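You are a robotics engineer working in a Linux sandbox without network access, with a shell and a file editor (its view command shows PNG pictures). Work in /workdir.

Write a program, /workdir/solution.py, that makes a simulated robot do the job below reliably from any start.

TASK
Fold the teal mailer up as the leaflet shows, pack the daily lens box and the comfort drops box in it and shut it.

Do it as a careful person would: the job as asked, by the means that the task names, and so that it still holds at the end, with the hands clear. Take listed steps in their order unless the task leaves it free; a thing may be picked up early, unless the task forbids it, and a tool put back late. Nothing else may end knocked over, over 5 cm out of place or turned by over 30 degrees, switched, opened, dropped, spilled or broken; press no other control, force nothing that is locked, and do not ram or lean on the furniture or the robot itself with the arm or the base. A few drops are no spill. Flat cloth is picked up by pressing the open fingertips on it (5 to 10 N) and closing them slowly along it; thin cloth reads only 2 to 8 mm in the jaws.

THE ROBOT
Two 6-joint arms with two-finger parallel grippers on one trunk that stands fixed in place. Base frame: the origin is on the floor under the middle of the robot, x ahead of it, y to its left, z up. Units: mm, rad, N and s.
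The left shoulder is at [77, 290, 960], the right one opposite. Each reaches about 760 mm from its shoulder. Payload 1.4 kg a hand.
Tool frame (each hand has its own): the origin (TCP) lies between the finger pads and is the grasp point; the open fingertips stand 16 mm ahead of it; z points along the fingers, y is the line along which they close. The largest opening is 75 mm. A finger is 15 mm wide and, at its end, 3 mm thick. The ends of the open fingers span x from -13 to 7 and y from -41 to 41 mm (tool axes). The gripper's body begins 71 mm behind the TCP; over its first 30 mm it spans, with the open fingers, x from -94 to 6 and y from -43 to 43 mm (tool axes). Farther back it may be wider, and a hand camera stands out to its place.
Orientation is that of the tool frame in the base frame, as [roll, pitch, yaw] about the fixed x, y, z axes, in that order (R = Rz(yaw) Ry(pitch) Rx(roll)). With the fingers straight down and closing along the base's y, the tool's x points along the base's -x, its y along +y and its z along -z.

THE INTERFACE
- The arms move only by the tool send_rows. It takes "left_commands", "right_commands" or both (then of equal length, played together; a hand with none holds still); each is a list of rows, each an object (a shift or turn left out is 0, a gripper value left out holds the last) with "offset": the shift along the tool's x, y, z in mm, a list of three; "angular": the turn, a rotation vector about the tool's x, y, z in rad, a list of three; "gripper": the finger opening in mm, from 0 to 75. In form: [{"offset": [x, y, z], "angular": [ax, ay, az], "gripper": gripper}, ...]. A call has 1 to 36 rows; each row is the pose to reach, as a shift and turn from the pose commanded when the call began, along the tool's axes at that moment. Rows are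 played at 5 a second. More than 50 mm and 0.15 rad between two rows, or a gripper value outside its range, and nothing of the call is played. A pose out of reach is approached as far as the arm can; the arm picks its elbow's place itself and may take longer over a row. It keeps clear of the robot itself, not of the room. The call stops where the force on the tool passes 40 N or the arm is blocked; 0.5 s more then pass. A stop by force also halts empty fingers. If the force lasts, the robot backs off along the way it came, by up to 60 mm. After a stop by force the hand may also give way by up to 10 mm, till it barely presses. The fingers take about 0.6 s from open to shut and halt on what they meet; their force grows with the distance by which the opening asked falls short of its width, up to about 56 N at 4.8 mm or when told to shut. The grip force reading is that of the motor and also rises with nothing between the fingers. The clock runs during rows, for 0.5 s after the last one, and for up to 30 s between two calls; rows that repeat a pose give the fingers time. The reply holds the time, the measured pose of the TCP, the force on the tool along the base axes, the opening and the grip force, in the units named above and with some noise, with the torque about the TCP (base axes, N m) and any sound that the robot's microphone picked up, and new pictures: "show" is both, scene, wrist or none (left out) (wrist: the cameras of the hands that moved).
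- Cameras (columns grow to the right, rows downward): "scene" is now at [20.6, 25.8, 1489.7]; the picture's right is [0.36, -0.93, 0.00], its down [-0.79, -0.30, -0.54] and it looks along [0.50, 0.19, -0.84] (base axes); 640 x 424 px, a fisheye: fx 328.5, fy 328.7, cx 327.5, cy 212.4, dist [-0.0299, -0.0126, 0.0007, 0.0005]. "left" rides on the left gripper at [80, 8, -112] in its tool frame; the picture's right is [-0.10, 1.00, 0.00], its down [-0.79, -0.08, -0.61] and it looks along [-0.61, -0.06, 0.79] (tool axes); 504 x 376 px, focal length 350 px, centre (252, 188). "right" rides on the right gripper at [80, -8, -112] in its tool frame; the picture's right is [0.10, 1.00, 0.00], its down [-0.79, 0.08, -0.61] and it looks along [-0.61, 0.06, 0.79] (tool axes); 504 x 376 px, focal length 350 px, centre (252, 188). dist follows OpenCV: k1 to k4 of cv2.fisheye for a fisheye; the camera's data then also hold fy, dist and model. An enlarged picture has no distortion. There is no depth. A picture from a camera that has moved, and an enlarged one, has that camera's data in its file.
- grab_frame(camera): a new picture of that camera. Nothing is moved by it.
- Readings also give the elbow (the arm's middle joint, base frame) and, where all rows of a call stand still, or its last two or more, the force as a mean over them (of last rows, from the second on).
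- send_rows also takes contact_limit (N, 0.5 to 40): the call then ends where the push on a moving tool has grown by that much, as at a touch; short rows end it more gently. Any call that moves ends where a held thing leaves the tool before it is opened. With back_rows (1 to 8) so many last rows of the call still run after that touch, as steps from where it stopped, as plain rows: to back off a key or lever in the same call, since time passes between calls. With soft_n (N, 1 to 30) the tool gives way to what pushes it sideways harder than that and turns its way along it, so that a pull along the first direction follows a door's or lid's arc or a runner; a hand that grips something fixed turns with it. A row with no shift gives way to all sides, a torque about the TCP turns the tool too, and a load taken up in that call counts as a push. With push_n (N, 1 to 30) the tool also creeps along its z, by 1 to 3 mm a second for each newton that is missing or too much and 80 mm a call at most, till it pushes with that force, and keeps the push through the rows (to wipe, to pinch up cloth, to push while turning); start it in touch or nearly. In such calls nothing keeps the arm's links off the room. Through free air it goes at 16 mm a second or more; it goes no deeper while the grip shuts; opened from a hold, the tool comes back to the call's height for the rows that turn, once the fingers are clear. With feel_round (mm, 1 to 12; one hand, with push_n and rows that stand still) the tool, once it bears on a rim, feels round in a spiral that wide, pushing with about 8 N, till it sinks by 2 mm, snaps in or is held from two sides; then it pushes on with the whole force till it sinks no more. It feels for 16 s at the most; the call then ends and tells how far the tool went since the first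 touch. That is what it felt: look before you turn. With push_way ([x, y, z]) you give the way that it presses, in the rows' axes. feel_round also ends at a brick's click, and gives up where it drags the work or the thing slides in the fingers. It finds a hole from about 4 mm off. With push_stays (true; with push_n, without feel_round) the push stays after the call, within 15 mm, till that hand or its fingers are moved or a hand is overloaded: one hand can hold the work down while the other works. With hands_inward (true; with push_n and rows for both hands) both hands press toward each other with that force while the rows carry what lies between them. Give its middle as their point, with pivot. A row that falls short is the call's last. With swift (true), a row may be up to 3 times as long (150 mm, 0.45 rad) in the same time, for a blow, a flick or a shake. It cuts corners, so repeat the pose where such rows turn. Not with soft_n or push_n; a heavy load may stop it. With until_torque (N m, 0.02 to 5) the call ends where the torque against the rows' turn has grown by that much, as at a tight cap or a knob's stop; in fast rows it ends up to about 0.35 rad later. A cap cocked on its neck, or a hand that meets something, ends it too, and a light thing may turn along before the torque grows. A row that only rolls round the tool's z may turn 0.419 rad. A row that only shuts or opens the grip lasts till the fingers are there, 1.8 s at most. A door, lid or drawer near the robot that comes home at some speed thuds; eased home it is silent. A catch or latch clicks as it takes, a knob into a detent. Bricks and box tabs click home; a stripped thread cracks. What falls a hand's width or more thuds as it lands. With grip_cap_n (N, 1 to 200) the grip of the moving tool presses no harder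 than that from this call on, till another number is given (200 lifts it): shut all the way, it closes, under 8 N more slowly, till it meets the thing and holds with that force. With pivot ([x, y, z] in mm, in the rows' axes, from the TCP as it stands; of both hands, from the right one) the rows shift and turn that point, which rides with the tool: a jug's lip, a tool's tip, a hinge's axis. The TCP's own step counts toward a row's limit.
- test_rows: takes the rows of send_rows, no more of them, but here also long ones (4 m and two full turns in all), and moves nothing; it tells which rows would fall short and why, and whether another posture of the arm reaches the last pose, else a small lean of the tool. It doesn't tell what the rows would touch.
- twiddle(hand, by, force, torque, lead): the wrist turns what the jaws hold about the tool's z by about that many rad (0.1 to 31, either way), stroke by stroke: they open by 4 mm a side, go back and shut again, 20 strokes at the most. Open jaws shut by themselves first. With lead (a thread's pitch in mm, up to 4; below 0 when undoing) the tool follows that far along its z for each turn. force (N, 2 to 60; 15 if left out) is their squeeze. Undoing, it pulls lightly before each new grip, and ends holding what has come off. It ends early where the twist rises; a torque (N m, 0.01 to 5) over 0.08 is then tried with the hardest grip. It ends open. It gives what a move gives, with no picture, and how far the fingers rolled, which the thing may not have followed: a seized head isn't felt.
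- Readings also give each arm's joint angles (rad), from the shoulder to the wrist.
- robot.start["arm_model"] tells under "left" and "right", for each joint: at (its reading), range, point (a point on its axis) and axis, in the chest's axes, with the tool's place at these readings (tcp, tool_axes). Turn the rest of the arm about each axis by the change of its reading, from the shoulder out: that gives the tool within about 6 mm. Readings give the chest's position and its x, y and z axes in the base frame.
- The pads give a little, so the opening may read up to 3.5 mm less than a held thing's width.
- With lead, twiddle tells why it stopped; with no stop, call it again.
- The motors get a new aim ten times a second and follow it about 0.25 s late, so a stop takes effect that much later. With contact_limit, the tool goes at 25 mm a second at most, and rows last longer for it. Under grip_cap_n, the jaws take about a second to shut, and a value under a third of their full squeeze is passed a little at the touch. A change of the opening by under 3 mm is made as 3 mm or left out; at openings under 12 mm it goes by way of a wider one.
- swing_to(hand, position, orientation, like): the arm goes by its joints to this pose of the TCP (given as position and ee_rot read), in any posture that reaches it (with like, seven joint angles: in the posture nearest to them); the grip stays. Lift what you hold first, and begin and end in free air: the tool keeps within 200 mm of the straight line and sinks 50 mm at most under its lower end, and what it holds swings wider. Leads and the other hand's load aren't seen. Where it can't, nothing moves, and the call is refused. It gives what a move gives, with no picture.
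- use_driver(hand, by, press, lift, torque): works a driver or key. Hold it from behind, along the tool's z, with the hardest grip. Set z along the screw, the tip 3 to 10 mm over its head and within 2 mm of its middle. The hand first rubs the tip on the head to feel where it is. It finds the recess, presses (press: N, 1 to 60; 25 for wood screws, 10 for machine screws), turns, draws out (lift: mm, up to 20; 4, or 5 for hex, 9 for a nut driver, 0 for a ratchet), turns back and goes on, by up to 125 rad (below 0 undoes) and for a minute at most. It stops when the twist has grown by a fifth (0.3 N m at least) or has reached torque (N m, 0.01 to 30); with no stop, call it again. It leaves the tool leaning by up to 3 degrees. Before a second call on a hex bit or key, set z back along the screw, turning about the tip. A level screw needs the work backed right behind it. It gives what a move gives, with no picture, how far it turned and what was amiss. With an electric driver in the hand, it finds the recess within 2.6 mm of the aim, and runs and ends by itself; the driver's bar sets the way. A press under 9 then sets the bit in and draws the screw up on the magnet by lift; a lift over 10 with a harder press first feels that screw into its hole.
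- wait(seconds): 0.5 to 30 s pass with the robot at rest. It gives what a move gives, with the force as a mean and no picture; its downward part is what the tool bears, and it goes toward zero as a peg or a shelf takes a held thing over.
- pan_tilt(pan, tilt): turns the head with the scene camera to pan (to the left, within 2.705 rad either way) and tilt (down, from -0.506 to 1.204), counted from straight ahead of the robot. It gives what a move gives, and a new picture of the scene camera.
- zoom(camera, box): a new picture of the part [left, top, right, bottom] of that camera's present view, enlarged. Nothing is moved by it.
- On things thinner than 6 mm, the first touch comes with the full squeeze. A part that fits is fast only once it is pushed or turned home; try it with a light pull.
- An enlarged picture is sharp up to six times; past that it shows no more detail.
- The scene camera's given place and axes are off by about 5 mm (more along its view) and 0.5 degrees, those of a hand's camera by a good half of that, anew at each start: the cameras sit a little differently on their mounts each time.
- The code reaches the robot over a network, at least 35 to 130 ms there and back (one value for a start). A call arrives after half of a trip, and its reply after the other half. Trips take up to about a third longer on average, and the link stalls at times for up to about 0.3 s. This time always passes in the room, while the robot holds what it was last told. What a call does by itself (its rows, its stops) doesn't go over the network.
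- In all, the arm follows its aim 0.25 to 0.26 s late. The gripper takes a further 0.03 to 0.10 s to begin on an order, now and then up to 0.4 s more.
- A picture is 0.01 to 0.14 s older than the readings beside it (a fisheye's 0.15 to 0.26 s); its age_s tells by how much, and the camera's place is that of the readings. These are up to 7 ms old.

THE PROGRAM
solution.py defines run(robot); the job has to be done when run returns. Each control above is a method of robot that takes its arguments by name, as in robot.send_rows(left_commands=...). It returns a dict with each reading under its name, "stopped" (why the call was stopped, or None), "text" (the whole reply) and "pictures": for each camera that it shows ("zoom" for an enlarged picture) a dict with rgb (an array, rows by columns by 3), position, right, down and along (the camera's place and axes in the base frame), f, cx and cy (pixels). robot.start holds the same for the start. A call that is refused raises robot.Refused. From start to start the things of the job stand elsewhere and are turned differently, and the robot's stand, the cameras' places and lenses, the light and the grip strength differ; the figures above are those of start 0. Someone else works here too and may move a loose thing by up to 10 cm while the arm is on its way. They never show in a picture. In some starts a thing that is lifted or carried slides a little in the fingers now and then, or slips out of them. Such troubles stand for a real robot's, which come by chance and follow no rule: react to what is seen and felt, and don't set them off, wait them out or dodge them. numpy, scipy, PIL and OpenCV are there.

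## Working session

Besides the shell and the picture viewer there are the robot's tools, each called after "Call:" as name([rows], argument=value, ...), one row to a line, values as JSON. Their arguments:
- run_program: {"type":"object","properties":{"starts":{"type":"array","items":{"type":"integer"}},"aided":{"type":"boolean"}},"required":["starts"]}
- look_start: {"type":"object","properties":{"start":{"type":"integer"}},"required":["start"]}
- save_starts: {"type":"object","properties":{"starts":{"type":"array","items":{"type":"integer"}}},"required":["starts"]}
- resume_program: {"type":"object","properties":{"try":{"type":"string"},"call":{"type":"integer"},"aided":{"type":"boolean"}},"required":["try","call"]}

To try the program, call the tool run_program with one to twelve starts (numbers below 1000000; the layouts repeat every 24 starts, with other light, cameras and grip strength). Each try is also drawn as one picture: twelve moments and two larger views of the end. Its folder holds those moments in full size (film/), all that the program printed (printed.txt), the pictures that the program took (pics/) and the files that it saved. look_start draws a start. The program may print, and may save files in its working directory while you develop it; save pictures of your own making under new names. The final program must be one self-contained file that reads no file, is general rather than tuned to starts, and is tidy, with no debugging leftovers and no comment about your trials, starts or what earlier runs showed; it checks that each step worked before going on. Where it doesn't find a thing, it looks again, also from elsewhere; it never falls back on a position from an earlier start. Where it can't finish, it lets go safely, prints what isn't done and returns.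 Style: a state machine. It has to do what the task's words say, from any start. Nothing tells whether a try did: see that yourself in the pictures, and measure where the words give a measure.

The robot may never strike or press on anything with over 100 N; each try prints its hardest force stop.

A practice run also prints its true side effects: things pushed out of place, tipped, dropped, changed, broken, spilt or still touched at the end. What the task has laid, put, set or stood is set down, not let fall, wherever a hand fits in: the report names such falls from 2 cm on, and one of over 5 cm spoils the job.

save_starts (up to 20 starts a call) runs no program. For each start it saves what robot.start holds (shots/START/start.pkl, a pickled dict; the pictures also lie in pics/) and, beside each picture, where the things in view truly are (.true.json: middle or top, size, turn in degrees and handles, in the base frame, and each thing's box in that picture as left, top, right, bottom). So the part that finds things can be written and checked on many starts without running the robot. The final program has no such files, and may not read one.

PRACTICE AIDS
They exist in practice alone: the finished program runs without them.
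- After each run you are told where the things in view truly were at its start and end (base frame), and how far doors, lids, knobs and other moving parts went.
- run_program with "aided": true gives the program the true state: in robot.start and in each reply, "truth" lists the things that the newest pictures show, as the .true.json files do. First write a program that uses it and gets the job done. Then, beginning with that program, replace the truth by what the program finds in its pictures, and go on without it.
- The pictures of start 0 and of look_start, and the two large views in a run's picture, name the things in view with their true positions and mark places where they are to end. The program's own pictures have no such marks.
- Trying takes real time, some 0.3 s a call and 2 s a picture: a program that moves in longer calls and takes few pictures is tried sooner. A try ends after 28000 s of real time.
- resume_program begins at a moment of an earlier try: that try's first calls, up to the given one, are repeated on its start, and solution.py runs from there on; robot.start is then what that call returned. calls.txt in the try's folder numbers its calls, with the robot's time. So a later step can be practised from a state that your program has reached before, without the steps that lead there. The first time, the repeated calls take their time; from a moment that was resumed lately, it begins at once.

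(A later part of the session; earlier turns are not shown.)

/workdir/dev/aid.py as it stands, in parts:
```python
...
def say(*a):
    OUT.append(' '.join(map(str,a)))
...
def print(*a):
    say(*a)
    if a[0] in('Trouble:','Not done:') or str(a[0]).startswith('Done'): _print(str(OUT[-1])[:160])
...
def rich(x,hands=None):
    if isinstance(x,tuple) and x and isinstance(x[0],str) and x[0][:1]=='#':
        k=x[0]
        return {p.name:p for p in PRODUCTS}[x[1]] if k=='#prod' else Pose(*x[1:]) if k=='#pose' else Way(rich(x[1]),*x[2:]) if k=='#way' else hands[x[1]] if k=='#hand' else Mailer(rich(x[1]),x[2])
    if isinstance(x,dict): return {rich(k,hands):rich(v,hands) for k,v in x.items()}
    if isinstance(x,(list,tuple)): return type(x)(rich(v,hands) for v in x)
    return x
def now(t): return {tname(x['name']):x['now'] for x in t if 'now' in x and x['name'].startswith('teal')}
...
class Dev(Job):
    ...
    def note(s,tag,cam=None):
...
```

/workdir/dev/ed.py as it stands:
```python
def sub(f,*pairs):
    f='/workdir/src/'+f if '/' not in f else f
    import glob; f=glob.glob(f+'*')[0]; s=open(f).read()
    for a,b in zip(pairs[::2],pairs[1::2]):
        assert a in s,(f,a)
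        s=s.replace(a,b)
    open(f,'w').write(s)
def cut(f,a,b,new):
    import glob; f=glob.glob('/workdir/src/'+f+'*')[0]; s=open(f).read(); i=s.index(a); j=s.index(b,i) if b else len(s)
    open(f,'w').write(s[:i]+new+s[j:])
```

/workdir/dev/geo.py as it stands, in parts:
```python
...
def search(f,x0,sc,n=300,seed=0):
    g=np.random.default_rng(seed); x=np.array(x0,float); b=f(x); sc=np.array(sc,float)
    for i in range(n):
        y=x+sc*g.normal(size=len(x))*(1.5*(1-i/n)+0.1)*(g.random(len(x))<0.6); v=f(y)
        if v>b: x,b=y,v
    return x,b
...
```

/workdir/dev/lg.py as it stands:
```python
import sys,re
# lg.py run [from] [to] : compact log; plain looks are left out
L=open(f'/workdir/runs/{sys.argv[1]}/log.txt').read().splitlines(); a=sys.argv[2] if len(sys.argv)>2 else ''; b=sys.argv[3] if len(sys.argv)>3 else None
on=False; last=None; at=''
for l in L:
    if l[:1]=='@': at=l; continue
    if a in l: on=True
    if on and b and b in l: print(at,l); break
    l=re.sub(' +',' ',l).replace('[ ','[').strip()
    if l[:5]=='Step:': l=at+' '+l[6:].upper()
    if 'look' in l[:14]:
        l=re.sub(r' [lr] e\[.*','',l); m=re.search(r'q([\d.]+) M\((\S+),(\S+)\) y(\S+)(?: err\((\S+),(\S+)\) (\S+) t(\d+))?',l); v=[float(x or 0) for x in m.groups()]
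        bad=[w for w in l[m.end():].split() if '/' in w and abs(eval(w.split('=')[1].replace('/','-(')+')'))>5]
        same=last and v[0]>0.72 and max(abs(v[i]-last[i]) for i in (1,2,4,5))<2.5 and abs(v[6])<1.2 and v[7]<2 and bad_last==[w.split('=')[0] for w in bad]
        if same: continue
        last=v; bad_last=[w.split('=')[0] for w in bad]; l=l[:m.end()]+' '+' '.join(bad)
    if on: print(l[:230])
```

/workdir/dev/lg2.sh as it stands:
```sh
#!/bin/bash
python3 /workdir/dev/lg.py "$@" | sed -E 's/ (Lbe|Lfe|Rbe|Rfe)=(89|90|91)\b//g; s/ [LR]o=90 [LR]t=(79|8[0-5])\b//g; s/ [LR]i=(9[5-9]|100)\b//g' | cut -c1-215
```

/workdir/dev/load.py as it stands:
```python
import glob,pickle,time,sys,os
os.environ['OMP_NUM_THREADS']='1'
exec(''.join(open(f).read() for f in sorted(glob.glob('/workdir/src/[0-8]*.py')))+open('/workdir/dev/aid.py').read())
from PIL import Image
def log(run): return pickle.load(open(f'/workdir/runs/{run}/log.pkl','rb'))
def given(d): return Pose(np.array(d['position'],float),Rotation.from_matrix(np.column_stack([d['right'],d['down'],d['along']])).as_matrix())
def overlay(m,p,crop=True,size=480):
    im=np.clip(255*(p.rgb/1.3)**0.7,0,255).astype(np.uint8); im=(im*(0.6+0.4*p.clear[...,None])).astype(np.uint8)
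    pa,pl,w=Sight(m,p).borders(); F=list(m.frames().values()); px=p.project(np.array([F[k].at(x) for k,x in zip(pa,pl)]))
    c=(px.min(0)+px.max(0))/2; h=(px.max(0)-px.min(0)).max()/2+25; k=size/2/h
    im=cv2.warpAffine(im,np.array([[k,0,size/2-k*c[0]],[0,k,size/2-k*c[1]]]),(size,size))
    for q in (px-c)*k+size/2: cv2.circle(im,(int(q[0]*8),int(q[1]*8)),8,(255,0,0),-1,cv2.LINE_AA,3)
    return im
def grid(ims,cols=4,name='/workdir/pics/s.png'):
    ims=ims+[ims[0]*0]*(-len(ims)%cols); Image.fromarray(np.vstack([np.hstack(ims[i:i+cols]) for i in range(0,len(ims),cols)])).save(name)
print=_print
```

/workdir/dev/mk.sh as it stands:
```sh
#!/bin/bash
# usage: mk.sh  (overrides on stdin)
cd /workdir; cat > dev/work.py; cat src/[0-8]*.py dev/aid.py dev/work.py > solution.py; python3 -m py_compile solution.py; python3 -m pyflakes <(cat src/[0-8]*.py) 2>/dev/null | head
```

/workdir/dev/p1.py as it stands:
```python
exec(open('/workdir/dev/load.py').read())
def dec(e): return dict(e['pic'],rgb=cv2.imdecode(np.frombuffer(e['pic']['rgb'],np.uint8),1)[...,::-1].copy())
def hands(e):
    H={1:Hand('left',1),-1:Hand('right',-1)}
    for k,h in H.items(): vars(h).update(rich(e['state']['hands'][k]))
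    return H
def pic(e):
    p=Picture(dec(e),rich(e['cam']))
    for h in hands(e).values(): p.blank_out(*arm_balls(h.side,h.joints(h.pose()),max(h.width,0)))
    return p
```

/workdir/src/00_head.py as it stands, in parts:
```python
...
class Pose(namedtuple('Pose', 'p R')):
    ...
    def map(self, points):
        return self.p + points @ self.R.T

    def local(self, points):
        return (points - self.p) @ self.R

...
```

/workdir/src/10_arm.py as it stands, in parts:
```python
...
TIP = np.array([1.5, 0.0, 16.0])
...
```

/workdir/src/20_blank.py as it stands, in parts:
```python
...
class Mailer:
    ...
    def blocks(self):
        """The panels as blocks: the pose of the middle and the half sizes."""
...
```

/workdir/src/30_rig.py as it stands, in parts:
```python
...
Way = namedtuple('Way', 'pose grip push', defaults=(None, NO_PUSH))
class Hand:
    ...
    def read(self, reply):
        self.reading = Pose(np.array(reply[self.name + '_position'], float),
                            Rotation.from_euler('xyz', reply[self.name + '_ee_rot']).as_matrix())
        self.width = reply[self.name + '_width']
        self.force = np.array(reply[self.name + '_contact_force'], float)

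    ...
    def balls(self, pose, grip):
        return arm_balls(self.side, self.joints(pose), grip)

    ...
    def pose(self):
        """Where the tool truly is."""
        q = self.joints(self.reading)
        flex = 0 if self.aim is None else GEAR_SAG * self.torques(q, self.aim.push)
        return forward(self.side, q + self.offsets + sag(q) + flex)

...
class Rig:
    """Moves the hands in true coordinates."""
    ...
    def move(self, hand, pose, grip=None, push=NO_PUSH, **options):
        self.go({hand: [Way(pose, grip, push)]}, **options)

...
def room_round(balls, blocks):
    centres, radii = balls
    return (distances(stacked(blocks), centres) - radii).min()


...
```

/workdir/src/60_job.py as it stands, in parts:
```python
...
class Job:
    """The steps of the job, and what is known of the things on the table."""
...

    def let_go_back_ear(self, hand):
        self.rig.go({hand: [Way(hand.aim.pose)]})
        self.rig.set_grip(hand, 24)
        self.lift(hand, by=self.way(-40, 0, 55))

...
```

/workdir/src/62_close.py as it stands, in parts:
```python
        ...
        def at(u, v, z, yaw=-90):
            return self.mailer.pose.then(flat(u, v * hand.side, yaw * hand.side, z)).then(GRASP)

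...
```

```bash
cd /workdir && cat > /tmp/s1.py <<'E'
import glob,re
for f in sorted(glob.glob('/workdir/runs/0[5-7]*/log.txt')):
    L=open(f).read().splitlines(); step=None; looks=[]; out=[]
    for l in L+['@']:
        if l.startswith('Step:'): step=l[6:]; looks=[]
        m=re.search(r'look\d? q([\d.]+) M\((\S+),(\S+)\) y(\S+)',l)
        if m and float(m.group(1))>0.6: looks.append([float(x) for x in m.groups()[1:]])
        if l.startswith('@') and step and 'roll' in step and len(looks)>1:
            a,b=looks[-2],looks[-1]; out.append('%s d(%d,%d) %d'%(step[9:10],b[0]-a[0],b[1]-a[1],b[2]-a[2])); step=None
    if out: print(f.split('/')[-2],out)
E
python3 /tmp/s1.py; sed -n 755,770p runs/075_start16/calls.txt | cut -c1-200
```

```text
059_start1 ['l d(0,0) 0', 'l d(5,-5) -4', 'l d(-9,2) 1']
060_start0 ['l d(0,-1) 0', 'l d(-2,-5) -8']
060_start1 ['l d(0,0) 0', 'l d(-26,-12) 8']
060_start11 ['l d(-15,2) 4', 'l d(4,-6) 3']
060_start3 ['l d(0,0) 0', 'l d(1,0) -1']
061_start0 ['l d(9,3) -2', 'r d(1,-5) 1']
064_start10 ['l d(11,6) -5', 'r d(0,0) 0']
064_start2 ['l d(4,3) -1', 'r d(1,-1) 0']
064_start4 ['l d(17,8) -9', 'r d(0,0) -1']
064_start5 ['l d(-2,-2) 0']
064_start6 ['l d(11,5) -5', 'r d(0,1) 0']
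064_start7 ['l d(23,11) -9', 'r d(0,-1) 1']
064_start8 ['l d(25,10) -13', 'r d(0,0) 0']
064_start9 ['l d(22,11) -11', 'r d(0,0) 0']
065_start0 ['l d(19,7) -8', 'r d(0,0) 0']
065_start1 ['l d(23,10) -11', 'r d(0,0) 0']
065_start11 ['l d(27,13) -14', 'r d(-2,0) -2', 'r d(0,0) 0']
065_start3 ['l d(-1,-2) 4', 'l d(4,1) -2', 'r d(-2,-2) 1']
065_start5 ['l d(10,6) -3', 'r d(0,0) 0']
065_start6 ['l d(7,2) -2', 'r d(0,0) 0']
066_start0 ['l d(1,0) 0', 'l d(-1,0) 0', 'l d(2,3) -1']
066_start1 ['l d(21,9) -9', 'r d(0,0) 0']
066_start10 ['l d(1,1) 0', 'r d(0,0) 0']
066_start3 ['l d(17,8) -8', 'r d(1,-1) 1']
066_start9 ['l d(3,1) 0', 'r d(0,0) 0']
068_start0 ['l d(2,0) 1', 'r d(0,0) 0']
072_start15 ['l d(13,7) -5', 'r d(-1,-2) 1']
073_start12 ['l d(0,-1) 2', 'r d(0,0) -1']
073_start13 ['l d(19,6) -9', 'r d(0,0) 0']
073_start14 ['l d(23,10) -12', 'r d(1,-3) 0']
073_start16 ['l d(-1,2) 1', 'l d(0,0) 0', 'l d(-1,-1) 0', 'l d(-1,0) 0']
074_start16 ['l d(4,1) 0', 'r d(0,0) 0', 'r d(0,0) 0']
075_start16 ['l d(23,11) -10', 'r d(-2,1) 0', 'r d(0,0) 0']
755 664.7 s send_rows
756 664.7 s test_rows
757 666.1 s send_rows
758 666.2 s test_rows
759 668.1 s send_rows
760 668.2 s test_rows
761 671.2 s send_rows
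762 672.0 s swing_to
763 672.1 s test_rows
764 675.9 s send_rows
765 676.6 s swing_to
766 676.7 s zoom
767 676.9 s zoom
768 677.1 s zoom
769 677.4 s test_rows
770 681.9 s send_rows
```

```bash
cd /workdir && dev/mk.sh <<'E'
_go=Rig.go
TRACE=[]
def go(s,paths,**k):
    if not TRACE: return _go(s,paths,**k)
    n=max(map(len,paths.values()))
    for i in range(0,n,2):
        _go(s,{h:p[i:i+2] for h,p in paths.items()},**k)
        D.note('t'); h=list(paths)[0]; say('      ',h.name,np.round(D.mailer.pose.local(h.pose().at(TIP))),np.round(D.mailer.pose.R.T@h.pose().R[:,2],2).tolist(),'room %.0f'%room_round(h.balls(h.pose(),h.grip),D.mailer.blocks()))
Rig.go=go
def seat_tabs(s,hand):
    r=Job.seat_tabs(s,hand); TRACE[:]=[1]; return r
Dev.seat_tabs=seat_tabs
STOP=['within reach','right side wall']
RESUME=('073_start16',)
E
```

```text
(no output)
```

Call:
resume_program(try="073_start16", call=638, aided=true)

```text
start 16: the program ran to its end; ended at 688 s after 174 calls; force stops 0; side effects: none; picture: runs/076_start16/film.png
truly, at the start (base frame, mm): teal mailer middle [440.0, 99.0, 741.0], turned -114.0 degrees; daily lens box middle [381.0, 443.0, 750.0], turned -119.0 degrees; teal mailer inside top [444.0, 97.0, 743.0], turned -114.0 degrees; comfort drops box middle [381.0, -283.0, 749.0], turned 98.0 degrees; teal mailer left front ear middle [407.0, 232.0, 741.0], turned to -0.0 degrees (shut 90.0, open 0.0); teal mailer front wall middle [362.0, 133.0, 741.0], turned to 0.0 degrees (shut 90.0, open 0.0); teal mailer right front ear middle [319.0, 33.0, 741.0], turned to -0.0 degrees (shut 90.0, open 0.0); teal mailer right inner wall middle [363.0, -74.0, 741.0], turned to 0.0 degrees (shut 90.0, open 0.0); teal mailer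 right wall top middle [377.0, -43.0, 741.0], turned to 0.0 degrees (shut 90.0, open 0.0); teal mailer left outer wall middle [488.0, 208.0, 741.0], turned to -0.0 degrees (shut 90.0, open 0.0); teal mailer right outer wall middle [391.0, -11.0, 741.0], turned to -0.0 degrees (shut 90.0, open 0.0); teal mailer left wall top middle [503.0, 240.0, 741.0], turned to 0.0 degrees (shut 90.0, open 0.0); teal mailer left inner wall middle [516.0, 272.0, 741.0], turned to 0.0 degrees (shut 90.0, open 0.0); teal mailer right back ear middle [473.0, -35.0, 741.0], turned to 0.0 degrees (shut 90.0, open 0.0); teal mailer left back ear middle [561.0, 164.0, 741.0], turned to 0.0 degrees (shut 90.0, open 0.0); teal mailer back wall middle [518.0, 64.0, 741.0], turned to -0.0 degrees (shut 90.0, open 0.0)
truly, at the end (base frame, mm): teal mailer middle [405.0, 59.0, 741.0], turned -102.0 degrees; daily lens box middle [346.0, 452.0, 750.0], turned -180.0 degrees; teal mailer inside top [409.0, 58.0, 743.0], turned -102.0 degrees; comfort drops box middle [336.0, -333.0, 749.0], turned 179.0 degrees; teal mailer left wall top middle [423.0, 143.0, 805.0], turned to 83.7 degrees (shut 90.0, open 0.0); orange t-shirt middle [602.0, 537.0, 768.0], its own corners (two of the hem, then the upper outer ends) [[539.0, 555.0, 742.0], [568.0, 468.0, 742.0], [598.0, 441.0, 741.0], [558.0, 619.0, 741.0]], the middle of its top edge [702.0, 516.0, 742.0], 20% lying open; teal mailer left lid wing middle [484.0, 145.0, 857.0], turned to 0.0 degrees (shut 90.0, open 0.0); teal mailer left inner wall middle [422.0, 139.0, 774.0], turned to 95.9 degrees (shut 90.0, open 0.0); teal mailer right inner wall middle [366.0, -126.0, 742.0], turned to -0.0 degrees (shut 90.0, open 0.0); teal mailer right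 wall top middle [373.0, -92.0, 742.0], turned to 0.0 degrees (shut 90.0, open 0.0); teal mailer front wall middle [351.0, 71.0, 773.0], turned to 87.9 degrees (shut 90.0, open 0.0); mailing box middle [655.0, -388.0, 770.0], turned 12.0 degrees
truly, parts that move: teal mailer left front ear turns from 90 (shut) to 0 (open) degrees: -0 at the start, -0 to 90.6 on the way, 89.5 at the end; teal mailer front wall turns from 90 (shut) to 0 (open) degrees: 0 at the start, 0 to 87.9 on the way, 87.9 at the end; teal mailer right front ear turns from 90 (shut) to 0 (open) degrees: -0 at the start, -0 to 88.5 on the way, 88.4 at the end; teal mailer right inner wall turns from 90 (shut) to 0 (open) degrees: 0 at the start, 0 to 0 on the way, -0 at the end; teal mailer right wall top turns from 90 (shut) to 0 (open) degrees: 0 at the start, 0 to 0.1 on the way, 0 at the end; teal mailer left outer wall turns from 90 (shut) to 0 (open) degrees: -0 at the start, -0 to 90.4 on the way, 89.6 at the end; teal mailer right outer wall turns from 90 (shut) to 0 (open) degrees: -0 at the start, -0 to 0.4 on the way, 0.1 at the end; teal mailer left wall top turns from 90 (shut) to 0 (open) degrees: 0 at the start, -0.2 to 98.8 on the way, 83.7 at the end
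```

```bash
cd /workdir && dev/lg2.sh 076_start16 pinched | tail -42 | cut -c1-170
```

```text
[10] 250: M(387,51,742) y-2 t0 Li=54 Lo=90 Lt=99 Rfe=88 Rw=2 back=89 front=87 | l e[-3 -2 0] F[-2 -3 3] w30.5 r e[0 -2 -1] F[-5 -3 25] w2.2 P[0 0 -16]
[11] shut: M(387,51,741) y-3 t0 Li=110 Lo=90 Lt=70 Rfe=88 Rw=2 back=87 front=86 | l e[2 0 2] F[-1 0 7] w8.4 r e[1 -2 0] F[-4 -2 25] w2.2 P[0 0 -16]
SOUND ['heard: click, click']
[12] pressed: M(385,50,741) y-1 t0 Rfe=88 Rw=2 back=87 front=88 | l e[-3 -2 -1] F[-1 -1 20] w9.2 P[0 0 -8] r e[1 -2 0] F[-3 -3 24] w2.2 P[0 0 -16]
[13] t: M(386,50,742) y-1 t0 Rfe=88 Rw=2 back=87 front=88 | l e[1 1 2] F[3 -1 0] w30.5 r e[1 -2 0] F[-4 -2 23] w2.2 P[0 0 -16]
left [-20. 86. 92.] [0.79, -0.0, -0.61] room 24
[14] t: M(395,55,743) y-6 t0 Rfe=88 Rw=2 back=87 front=88 | l e[-2 3 1] F[3 -2 -2] w30.5 r e[2 -1 4] F[0 -1 1] w2.2
right [39. -83. 32.] [0.73, 0.02, -0.69] room -11
[15] t: M(405,59,741) y-12 t0 Rfe=88 Rw=2 back=88 front=88 | l e[-2 3 1] F[1 -1 -3] w30.5 r e[3 -1 5] F[0 -1 -2] w24.1
right [40. -83. 33.] [0.73, 0.02, -0.68] room -7
[16] t: M(405,59,741) y-12 t0 Rfe=88 Rw=2 front=88 | l e[-2 3 1] F[1 -2 -3] w30.5 r e[1 0 0] F[3 2 -2] w24.1
right [-3. -82. 84.] [0.73, 0.02, -0.69] room 16
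[17] t: M(405,59,741) y-12 t0 Rfe=88 Rw=2 front=88 | l e[3 -2 7] F[1 1 -2] w30.5 r e[-1 -1 0] F[2 2 -1] w24.1
left [-8. 145. 118.] [0.73, 0.11, -0.68] room 57
[18] t: M(405,59,741) y-12 t0 Rfe=88 Rw=2 back=88 front=88 | l e[3 -2 3] F[-3 0 0] w30.5 r e[-1 -1 0] F[2 2 -3] w24.1
left [-4. 214. 118.] [0.57, 0.2, -0.8] room 67
[19] t: M(405,59,741) y-12 t0 Lt=84 Rfe=88 Rw=2 back=88 front=88 | l e[6 1 4] F[-4 1 -1] w30.5 r e[-1 -1 0] F[2 1 -2] w24.1
left [-15. 285. 130.] [0.38, 0.23, -0.9] room 123
[20] t: M(405,59,741) y-12 t0 Lt=84 Rfe=88 Rw=2 back=88 front=88 | l e[5 1 2] F[-2 0 -1] w30.5 r e[-1 -1 0] F[2 2 -2] w24.1
left [-47. 344. 147.] [0.21, 0.18, -0.96] room 191
[21] t: M(405,59,741) y-12 t0 Lt=84 Rfe=88 Rw=2 back=88 front=88 | l e[3 -1 -1] F[-3 -1 -1] w30.5 r e[-1 -1 0] F[2 2 -1] w24.1
left [-92. 389. 172.] [0.07, 0.05, -1.0] room 259
[22] t: M(405,59,741) y-12 t0 Lt=84 Rfe=88 Rw=2 back=88 front=88 | r e[-1 -1 0] F[2 1 -1] w24.1
left [-142. 403. 195.] [0.01, 0.0, -1.0] room 307
[23] t: M(405,59,741) y-12 t0 Lt=84 Rbe=79 Rfe=88 Rw=2 back=88 front=88 | r e[2 2 2] F[2 2 0] w24.1
right [6. -148. 108.] [0.66, -0.03, -0.75] room 43
[24] t: M(405,59,741) y-12 t0 Lt=84 Rbe=79 Rfe=88 Rw=2 back=88 front=88 | r e[4 2 2] F[0 0 -2] w24.1
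right [30. -219. 119.] [0.57, -0.11, -0.82] room 59
[25] t: M(405,59,741) y-12 t0 Rbe=79 Rfe=88 Rw=2 back=88 front=88 | r e[6 0 3] F[0 0 -2] w24.1
right [37. -292. 134.] [0.45, -0.17, -0.88] room 122
[26] t: M(405,59,741) y-12 t0 Lt=84 Rbe=79 Rfe=88 Rw=2 back=88 | r e[6 2 1] F[1 0 -1] w24.1
right [27. -357. 148.] [0.34, -0.17, -0.93] room 187
[27] t: M(405,59,741) y-12 t0 Rbe=79 Rfe=88 Rw=2 | r e[5 1 4] F[0 0 -2] w24.1
right [2. -419. 171.] [0.23, -0.15, -0.96] room 247
[28] t: M(405,59,741) y-12 t0 Rw=2 | r e[3 -1 0] F[1 0 -1] w24.1
right [-34. -471. 189.] [0.15, -0.08, -0.98] room 299
[29] t: M(405,59,741) y-12 t0 Rw=2 front=88 | r e[4 -1 -3] F[0 0 -1] w24.1
right [-76. -510. 211.] [0.11, 0.01, -0.99] room 345
[30] t: M(405,59,741) y-12 t0 front=88 |
right [-104. -515. 193.] [-0.01, 0.01, -1.0] room 341
[31] look q0.87 M(415,60) y-12 err(10,1) 0.2 t0 
end t=687.9
```

```bash
cd /workdir && cat > /tmp/e2.py <<'E'
exec(open('/workdir/dev/ed.py').read())
sub('60','''    def let_go_back_ear(self, hand):
        self.rig.go({hand: [Way(hand.aim.pose)]})
''','''    def let_go_back_ear(self, hand):
        """Opens while the mailer is still pressed down a little, so that it does not swing about the ear."""
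        self.rig.move(hand, hand.aim.pose, push=-Z * 7)
''')
E
python3 /tmp/e2.py; cp dev/work.py /tmp/w3.py; sed -i 's/^    if not TRACE: return/    if not TRACE or max(map(len,paths.values()))>2: return/' /tmp/w3.py; dev/mk.sh < /tmp/w3.py
```

```text
(no output)
```

Call:
resume_program(try="073_start16", call=638, aided=true)

```text
start 16: the program ran to its end; ended at 679 s after 134 calls; force stops 0; side effects: none; picture: runs/077_start16/film.png
truly, at the start (base frame, mm): teal mailer middle [440.0, 99.0, 741.0], turned -114.0 degrees; daily lens box middle [381.0, 443.0, 750.0], turned -119.0 degrees; teal mailer inside top [444.0, 97.0, 743.0], turned -114.0 degrees; comfort drops box middle [381.0, -283.0, 749.0], turned 98.0 degrees; teal mailer left front ear middle [407.0, 232.0, 741.0], turned to -0.0 degrees (shut 90.0, open 0.0); teal mailer front wall middle [362.0, 133.0, 741.0], turned to 0.0 degrees (shut 90.0, open 0.0); teal mailer right front ear middle [319.0, 33.0, 741.0], turned to -0.0 degrees (shut 90.0, open 0.0); teal mailer right inner wall middle [363.0, -74.0, 741.0], turned to 0.0 degrees (shut 90.0, open 0.0); teal mailer right wall top middle [377.0, -43.0, 741.0], turned to 0.0 degrees (shut 90.0, open 0.0); teal mailer left outer wall middle [488.0, 208.0, 741.0], turned to -0.0 degrees (shut 90.0, open 0.0); teal mailer right outer wall middle [391.0, -11.0, 741.0], turned to -0.0 degrees (shut 90.0, open 0.0); teal mailer left wall top middle [503.0, 240.0, 741.0], turned to 0.0 degrees (shut 90.0, open 0.0); teal mailer left inner wall middle [516.0, 272.0, 741.0], turned to 0.0 degrees (shut 90.0, open 0.0); teal mailer right back ear middle [473.0, -35.0, 741.0], turned to 0.0 degrees (shut 90.0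, open 0.0); teal mailer left back ear middle [561.0, 164.0, 741.0], turned to 0.0 degrees (shut 90.0, open 0.0); teal mailer back wall middle [518.0, 64.0, 741.0], turned to -0.0 degrees (shut 90.0, open 0.0)
truly, at the end (base frame, mm): teal mailer middle [383.0, 51.0, 741.0], turned -91.0 degrees; daily lens box middle [346.0, 452.0, 750.0], turned -180.0 degrees; teal mailer inside top [387.0, 51.0, 743.0], turned -91.0 degrees; comfort drops box middle [336.0, -333.0, 749.0], turned 179.0 degrees; teal mailer left lid wing middle [445.0, 150.0, 857.0], turned to 0.0 degrees (shut 90.0, open 0.0); teal mailer left wall top middle [385.0, 136.0, 805.0], turned to 82.1 degrees (shut 90.0, open 0.0); teal mailer left inner wall middle [385.0, 133.0, 774.0], turned to 97.2 degrees (shut 90.0, open 0.0); orange t-shirt middle [602.0, 537.0, 768.0], its own corners (two of the hem, then the upper outer ends) [[539.0, 555.0, 742.0], [568.0, 468.0, 742.0], [598.0, 441.0, 741.0], [558.0, 619.0, 741.0]], the middle of its top edge [702.0, 516.0, 742.0], 20% lying open; teal mailer right inner wall middle [379.0, -138.0, 742.0], turned to -0.0 degrees (shut 90.0, open 0.0); teal mailer right wall top middle [380.0, -104.0, 742.0], turned to 0.1 degrees (shut 90.0, open 0.0); mailing box middle [655.0, -388.0, 770.0], turned 12.0 degrees; teal mailer tuck flap middle [446.0, 50.0, 937.0], turned to 0.0 degrees (shut 90.0, open 0.0); teal mailer front wall middle [328.0, 53.0, 773.0], turned to 87.8 degrees (shut 90.0, open 0.0)
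truly, parts that move: teal mailer left front ear turns from 90 (shut) to 0 (open) degrees: -0 at the start, -0 to 90.3 on the way, 89.5 at the end; teal mailer front wall turns from 90 (shut) to 0 (open) degrees: 0 at the start, 0 to 87.8 on the way, 87.8 at the end; teal mailer right front ear turns from 90 (shut) to 0 (open) degrees: -0 at the start, -0 to 88.5 on the way, 88.5 at the end; teal mailer right inner wall turns from 90 (shut) to 0 (open) degrees: 0 at the start, 0 to 0 on the way, -0 at the end; teal mailer right wall top turns from 90 (shut) to 0 (open) degrees: 0 at the start, 0 to 0.1 on the way, 0.1 at the end; teal mailer left outer wall turns from 90 (shut) to 0 (open) degrees: -0 at the start, -0 to 90.4 on the way, 89.6 at the end; teal mailer right outer wall turns from 90 (shut) to 0 (open) degrees: -0 at the start, -0 to 0.4 on the way, 0.3 at the end; teal mailer left wall top turns from 90 (shut) to 0 (open) degrees: 0 at the start, -0.2 to 98.9 on the way, 82.1 at the end
```

```bash
cd /workdir && dev/lg2.sh 077_start16 pinched | tail -22 | cut -c1-170
```

```text
[3] look q0.83 M(395,53) y-1 err(9,0) -0.4 t0 Lo=0/13 Lt=0/7 Li=0/6
[4] 90: M(386,53,742) y-1 t0 Lbe=87 Li=5 Lo=85 Lt=5 Rbe=88 back=64 front=87 | l e[1 1 0] F[-3 2 1] w0.0 P[1 -2 -2] r e[-1 -3 -4] F[0 0 25] w2.2 P[0 0 -20]
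[5] 180: M(386,53,741) y-1 t0 Lbe=99 Li=23 Lo=90 Lt=71 Rbe=88 back=64 front=87 | l e[-1 2 -1] F[2 0 5] w46.8 P[0 0 -3] r e[-1 -3 -4] F[-1 -1 26] w2.2 P[0 0 -20]
[6] look q0.86 M(395,54) y-1 err(9,1) -0.1 t0 Lbe=87/100 Lo=107/90 Lt=65/71
. pinched l e[-1 1 -1] F[1 0 3] w46.8 P[0 0 -3] r e[1 0 2] F[2 1 1] w2.2
[7] held: M(384,52,742) y-3 t0 Li=21 Lo=90 Lt=72 Rfe=88 Rw=2 back=88 front=87 | l e[-1 0 -1] F[1 0 3] w47.0 P[0 0 -3] r e[0 -2 0] F[-5 -4 24] w2.2 P[0 0 -16]
[8] look q0.82 M(393,52) y-3 err(9,-0) 0.4 t0 Lo=105/90 Li=29/21
[9] 215: M(384,52,742) y-3 t0 Li=21 Lo=90 Lt=98 Rfe=88 Rw=2 back=89 front=87 | l e[2 0 1] F[-4 0 3] w44.0 P[2 1 -3] r e[0 -2 0] F[-5 -3 24] w2.2 P[0 0 -16]
[10] 250: M(384,52,742) y-3 t0 Li=57 Lo=90 Lt=99 Rfe=88 Rw=2 back=89 front=87 | l e[-3 -1 0] F[-2 -2 3] w27.7 r e[0 -2 0] F[-5 -3 25] w2.2 P[0 0 -16]
[11] shut: M(386,52,742) y-3 t0 Li=110 Lo=90 Lt=70 Rfe=88 Rw=2 back=87 front=86 | l e[2 0 1] F[-2 1 6] w8.4 r e[1 -3 1] F[-4 -3 24] w2.2 P[0 0 -16]
SOUND ['heard: click, click']
[12] pressed: M(383,51,741) y-1 t0 Rfe=88 Rw=2 back=87 front=87 | l e[-5 -3 -3] F[0 -2 18] w9.2 P[0 0 -8] r e[1 -2 1] F[-4 -2 24] w2.2 P[0 0 -16]
[13] t: M(383,51,742) y-1 t0 Rfe=88 Rw=2 back=87 front=88 | l e[1 -1 1] F[2 -1 -2] w30.2 r e[1 -2 1] F[-4 -3 24] w2.2 P[0 0 -16]
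left [-20. 84. 90.] [0.79, -0.01, -0.61] room 23
[14] t: M(384,51,742) y-1 t1 Rfe=88 Rw=2 back=87 front=88 | l e[-2 0 -1] F[1 0 -2] w30.2 r e[3 -1 5] F[-3 -1 6] w2.2 P[0 0 -7]
right [40. -83. 34.] [0.73, 0.01, -0.68] room -11
[15] t: M(383,51,741) y-1 t0 Rfe=88 Rw=2 back=88 | l e[-2 0 -1] F[1 0 -2] w30.2 r e[-9 -4 -5] F[0 0 0] w24.1 P[0 0 -7]
right [28. -86. 23.] [0.69, 0.02, -0.72] room -8
[16] t: M(383,51,741) y-1 t0 Rw=2 back=88 front=88 | l e[-2 0 -1] F[1 -1 -1] w30.2 r e[3 1 2] F[2 2 -2] w24.1
right [-0. -81. 85.] [0.72, 0.03, -0.69] room 18
[17] look q0.86 M(393,51) y-1 err(10,0) -0.1 t0 
end t=678.0
```

```bash
cd /workdir && cat > /tmp/s2.py <<'E'
exec(open('/workdir/dev/p1.py').read())
import re
for f in sorted(glob.glob('/workdir/runs/0[67]*/log.pkl')):
    run=f.split('/')[-2]
    try: L=log(run)
    except Exception as e: continue
    prev=None
    for e in L:
        if e['tag']!='look' or e['share']<0.7: continue
        h=e['state']['hands'][-1]
        if h['aim'] is None: continue
        m=rich(e['seen'])
        if abs(h['aim'][3][2]+16)<0.1 and not e['state']['job']['latched'] and m.angles['front']>70 and m.angles['back ear',-1]>60:
            H=hands(e); a=now(e['truth']); pa=now(prev['truth']); pm=rich(prev['seen'])
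            print(run,'before %.0f/%.0f after %.0f/%.0f'%(pm.angles['back'],pa.get('back',0),m.angles['back'],a.get('back',0)),'tip',np.round(m.pose.local(H[-1].pose().at(TIP))),'moved',np.round(pm.pose.local(m.pose.at(54,-85,0))-[54,-85,0]),'Lbe %.0f Lfe %.0f'%(a.get(('back ear',1),0),a.get(('front ear',1),0)))
        prev=e
E
python3 /tmp/s2.py
```

```text
061_start0 before 67/65 after 90/90 tip [ 32. -83.  25.] moved [-1. -4.  2.] Lbe 90 Lfe 90
064_start10 before 67/67 after 91/91 tip [ 34. -84.  27.] moved [ 0. -2.  2.] Lbe 0 Lfe 90
064_start2 before 66/66 after 90/91 tip [ 33. -85.  24.] moved [-3. -3.  1.] Lbe 90 Lfe 90
064_start4 before 68/66 after 91/89 tip [ 34. -83.  29.] moved [-3. -4.  1.] Lbe 90 Lfe 90
064_start5 before 53/53 after 89/92 tip [ 33. -85.  26.] moved [-3. -3. -0.] Lbe 90 Lfe 90
064_start6 before 68/67 after 90/90 tip [ 35. -82.  26.] moved [-3. -2. -0.] Lbe 90 Lfe 90
064_start7 before 67/65 after 90/89 tip [ 34. -82.  27.] moved [-4. -4.  1.] Lbe 90 Lfe 90
064_start8 before 67/67 after 90/90 tip [ 32. -87.  26.] moved [-3. -3. -0.] Lbe 90 Lfe 90
064_start9 before 66/66 after 90/91 tip [ 32. -82.  25.] moved [-3. -6.  1.] Lbe 90 Lfe 90
065_start0 before 67/66 after 90/90 tip [ 34. -82.  28.] moved [-2. -3.  1.] Lbe 90 Lfe 90
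065_start1 before 66/66 after 88/88 tip [ 34. -82.  27.] moved [-4. -5.  1.] Lbe 90 Lfe 90
065_start11 before 69/67 after 90/89 tip [ 33. -84.  27.] moved [-0. -0.  1.] Lbe 90 Lfe 90
065_start3 before 67/66 after 90/90 tip [ 34. -82.  27.] moved [-4. -5.  0.] Lbe 91 Lfe 91
065_start3 before 79/80 after 90/92 tip [ 30. -81.  27.] moved [ 2. -1.  1.] Lbe 89 Lfe 88
065_start5 before 67/67 after 90/91 tip [ 33. -84.  27.] moved [-1. -3.  1.] Lbe 90 Lfe 90
065_start6 before 67/66 after 90/91 tip [ 33. -81.  25.] moved [-1. -3.  0.] Lbe 90 Lfe 90
066_start0 before 67/66 after 90/89 tip [ 33. -83.  28.] moved [-5. -4. -0.] Lbe 90 Lfe 90
066_start0 before 88/88 after 90/91 tip [ 30. -83.  27.] moved [ 5. -1.  0.] Lbe 90 Lfe 90
066_start0 before 91/90 after 90/91 tip [ 32. -80.  27.] moved [ 2. -2.  2.] Lbe 90 Lfe 90
066_start1 before 67/66 after 90/89 tip [ 34. -82.  28.] moved [-3. -4.  0.] Lbe 90 Lfe 90
066_start10 before 68/67 after 90/90 tip [ 33. -84.  26.] moved [-1. -3.  1.] Lbe 0 Lfe 90
066_start3 before 67/65 after 90/89 tip [ 35. -80.  30.] moved [ 1. -2.  2.] Lbe 90 Lfe 90
066_start9 before 67/67 after 90/91 tip [ 34. -81.  28.] moved [-1. -3.  0.] Lbe 90 Lfe 90
068_start0 before 66/66 after 90/89 tip [ 34. -82.  27.] moved [-5. -5.  0.] Lbe 90 Lfe 90
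072_start15 before 67/65 after 91/89 tip [ 34. -79.  26.] moved [-0. -2.  2.] Lbe 92 Lfe 91
073_start12 before 67/66 after 90/89 tip [ 34. -84.  25.] moved [-4. -5.  1.] Lbe 90 Lfe 90
073_start13 before 66/64 after 90/90 tip [ 32. -83.  26.] moved [-4. -5.  1.] Lbe 90 Lfe 90
073_start14 before 67/65 after 90/89 tip [ 33. -83.  27.] moved [-2. -2.  1.] Lbe 90 Lfe 90
073_start16 before 65/65 after 78/78 tip [ 42. -83.  31.] moved [-6. -4.  1.] Lbe 99 Lfe 94
073_start16 before 78/78 after 91/92 tip [ 29. -83.  25.] moved [ 1. -2.  1.] Lbe 89 Lfe 89
073_start16 before 77/78 after 90/92 tip [ 28. -84.  25.] moved [ 2. -1.  1.] Lbe 89 Lfe 89
073_start16 before 77/79 after 90/92 tip [ 31. -84.  28.] moved [ 1. -1.  1.] Lbe 89 Lfe 89
074_start16 before 78/79 after 90/90 tip [ 34. -85.  25.] moved [-1. -1.  2.] Lbe 87 Lfe 89
075_start16 before 65/64 after 87/87 tip [ 35. -85.  26.] moved [-6. -5.  1.] Lbe 90 Lfe 90
076_start16 before 66/65 after 89/89 tip [ 36. -84.  28.] moved [-4. -4.  0.] Lbe 90 Lfe 90
077_start16 before 65/64 after 89/88 tip [ 36. -84.  29.] moved [-4. -3.  0.] Lbe 90 Lfe 90
```

```bash
cd /workdir && dev/mk.sh <<'E'
UPRIGHT=99
STOP=['within reach','right side wall']
RESUME=('073_start16',)
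E
```

```text
(no output)
```

Call:
resume_program(try="073_start16", call=638, aided=true)

```text
start 16: the program ran to its end; ended at 690 s after 148 calls; force stops 0; side effects: none; picture: runs/078_start16/film.png
truly, at the start (base frame, mm): teal mailer middle [440.0, 99.0, 741.0], turned -114.0 degrees; daily lens box middle [381.0, 443.0, 750.0], turned -119.0 degrees; teal mailer inside top [444.0, 97.0, 743.0], turned -114.0 degrees; comfort drops box middle [381.0, -283.0, 749.0], turned 98.0 degrees; teal mailer left front ear middle [407.0, 232.0, 741.0], turned to -0.0 degrees (shut 90.0, open 0.0); teal mailer front wall middle [362.0, 133.0, 741.0], turned to 0.0 degrees (shut 90.0, open 0.0); teal mailer right front ear middle [319.0, 33.0, 741.0], turned to -0.0 degrees (shut 90.0, open 0.0); teal mailer right inner wall middle [363.0, -74.0, 741.0], turned to 0.0 degrees (shut 90.0, open 0.0); teal mailer right wall top middle [377.0, -43.0, 741.0], turned to 0.0 degrees (shut 90.0, open 0.0); teal mailer left outer wall middle [488.0, 208.0, 741.0], turned to -0.0 degrees (shut 90.0, open 0.0); teal mailer right outer wall middle [391.0, -11.0, 741.0], turned to -0.0 degrees (shut 90.0, open 0.0); teal mailer left wall top middle [503.0, 240.0, 741.0], turned to 0.0 degrees (shut 90.0, open 0.0); teal mailer left inner wall middle [516.0, 272.0, 741.0], turned to 0.0 degrees (shut 90.0, open 0.0); teal mailer right back ear middle [473.0, -35.0, 741.0], turned to 0.0 degrees (shut 90.0, open 0.0); teal mailer left back ear middle [561.0, 164.0, 741.0], turned to 0.0 degrees (shut 90.0, open 0.0); teal mailer back wall middle [518.0, 64.0, 741.0], turned to -0.0 degrees (shut 90.0, open 0.0)
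truly, at the end (base frame, mm): teal mailer middle [380.0, 48.0, 741.0], turned -93.0 degrees; daily lens box middle [346.0, 452.0, 750.0], turned -180.0 degrees; teal mailer inside top [384.0, 48.0, 743.0], turned -93.0 degrees; comfort drops box middle [336.0, -333.0, 749.0], turned 179.0 degrees; teal mailer left lid wing middle [444.0, 145.0, 857.0], turned to 0.0 degrees (shut 90.0, open 0.0); teal mailer left wall top middle [385.0, 133.0, 805.0], turned to 80.4 degrees (shut 90.0, open 0.0); orange t-shirt middle [602.0, 537.0, 768.0], its own corners (two of the hem, then the upper outer ends) [[539.0, 555.0, 742.0], [568.0, 468.0, 742.0], [598.0, 441.0, 741.0], [558.0, 619.0, 741.0]], the middle of its top edge [702.0, 516.0, 742.0], 20% lying open; teal mailer left inner wall middle [384.0, 130.0, 775.0], turned to 98.9 degrees (shut 90.0, open 0.0); teal mailer right inner wall middle [369.0, -140.0, 742.0], turned to -0.0 degrees (shut 90.0, open 0.0); teal mailer right wall top middle [371.0, -106.0, 742.0], turned to 0.1 degrees (shut 90.0, open 0.0); mailing box middle [655.0, -388.0, 770.0], turned 12.0 degrees; teal mailer right lid wing middle [433.0, -55.0, 857.0], turned to 1.8 degrees (shut 90.0, open 0.0); teal mailer front wall middle [325.0, 51.0, 773.0], turned to 87.9 degrees (shut 90.0, open 0.0)
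truly, parts that move: teal mailer left front ear turns from 90 (shut) to 0 (open) degrees: -0 at the start, -0 to 95.2 on the way, 89.5 at the end; teal mailer front wall turns from 90 (shut) to 0 (open) degrees: 0 at the start, 0 to 88.2 on the way, 87.9 at the end; teal mailer right front ear turns from 90 (shut) to 0 (open) degrees: -0 at the start, -0 to 88.5 on the way, 88.4 at the end; teal mailer right inner wall turns from 90 (shut) to 0 (open) degrees: 0 at the start, 0 to 0 on the way, -0 at the end; teal mailer right wall top turns from 90 (shut) to 0 (open) degrees: 0 at the start, 0 to 0.1 on the way, 0.1 at the end; teal mailer left outer wall turns from 90 (shut) to 0 (open) degrees: -0 at the start, -0 to 90.5 on the way, 89.6 at the end; teal mailer right outer wall turns from 90 (shut) to 0 (open) degrees: -0 at the start, -0 to 0.4 on the way, 0.3 at the end; teal mailer left wall top turns from 90 (shut) to 0 (open) degrees: 0 at the start, -0.2 to 97.9 on the way, 80.4 at the end
```

```bash
cd /workdir && dev/lg2.sh 078_start16 pinched | tail -16 | cut -c1-190
```

```text
[5] 180: M(386,52,741) y-1 t0 Lbe=99 Li=25 Lo=90 Lt=69 Rbe=88 back=65 front=87 | l e[-1 4 -1] F[-1 2 5] w46.8 P[0 0 -2] r e[-1 -1 -3] F[-2 -2 31] w2.2 P[0 0 -20]
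[6] look q0.86 M(395,52) y-1 err(9,0) 0.3 t0 Lbe=87/100 Lo=107/90 Lt=65/71
. pinched l e[-1 3 -1] F[2 1 4] w46.8 P[0 0 -2] r e[1 -1 -1] F[0 0 -1] w2.2
[7] held: M(383,50,742) y-3 t0 Lfe=92 Li=21 Lo=90 Lt=72 Rfe=88 Rw=2 back=85 front=87 | l e[-2 0 -1] F[1 1 3] w46.8 P[0 0 -2] r e[-1 -4 -2] F[-6 -3 26] w2.2 P[0 0 -16]
[8] look q0.81 M(393,50) y-3 err(10,-0) 0.0 t0 Lo=104/90 Li=29/21
[9] eased: M(383,50,742) y-3 t0 Li=14 Lo=87 Lt=51 Rfe=88 Rw=2 back=85 front=87 | l e[1 0 1] F[1 0 -2] w30.5 r e[-1 -4 -2] F[-6 -3 27] w2.2 P[0 0 -16]
[10] held: M(381,49,742) y-4 t0 Li=14 Lo=86 Lt=52 Rfe=88 Rw=2 back=87 | l e[0 0 1] F[1 0 -2] w30.5 r e[1 -2 1] F[-2 -1 23] w2.2 P[0 0 -16]
[11] look q0.81 M(391,50) y-4 err(10,1) -0.0 t0 Lfe=81/89 Lo=104/86 Lt=69/52 Li=29/14
[12] again: M(381,49,742) y-4 t0 Lbe=88 Li=19 Lo=82 Lt=81 Rfe=88 Rw=2 back=87 front=87 | l e[-2 3 -2] F[-1 0 0] w46.5 P[2 0 -3] r e[1 -2 1] F[-4 -1 22] w2.2 P[0 0 -16]
[13] 215: M(381,49,742) y-4 t0 Li=41 Lo=87 Lt=86 Rfe=88 Rw=2 back=87 front=87 | l e[1 0 -1] F[-1 -2 -1] w43.7 P[1 1 -2] r e[1 -2 1] F[-2 -1 22] w2.2 P[0 0 -16]
[14] 250: M(382,49,742) y-4 t0 Li=57 Lo=89 Lt=98 Rfe=88 Rw=2 back=87 front=87 | l e[-2 -3 -1] F[-2 -2 2] w30.2 r e[1 -2 1] F[-3 -1 23] w2.2 P[0 0 -16]
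[15] shut: M(383,49,742) y-5 t0 Li=111 Lo=90 Lt=69 Rfe=88 Rw=2 back=86 front=86 | l e[2 -2 2] F[0 1 4] w8.4 r e[1 -2 1] F[-2 -1 21] w2.2 P[0 0 -16]
SOUND ['heard: click, click']
[16] pressed: M(380,48,741) y-3 t0 Rfe=88 Rw=2 back=86 front=87 | l e[-4 -5 -3] F[1 1 15] w9.2 P[0 0 -8] r e[1 -2 0] F[-2 -2 21] w2.2 P[0 0 -16]
[17] look q0.87 M(390,48) y-3 err(10,0) -0.1 t0 
end t=689.1
```

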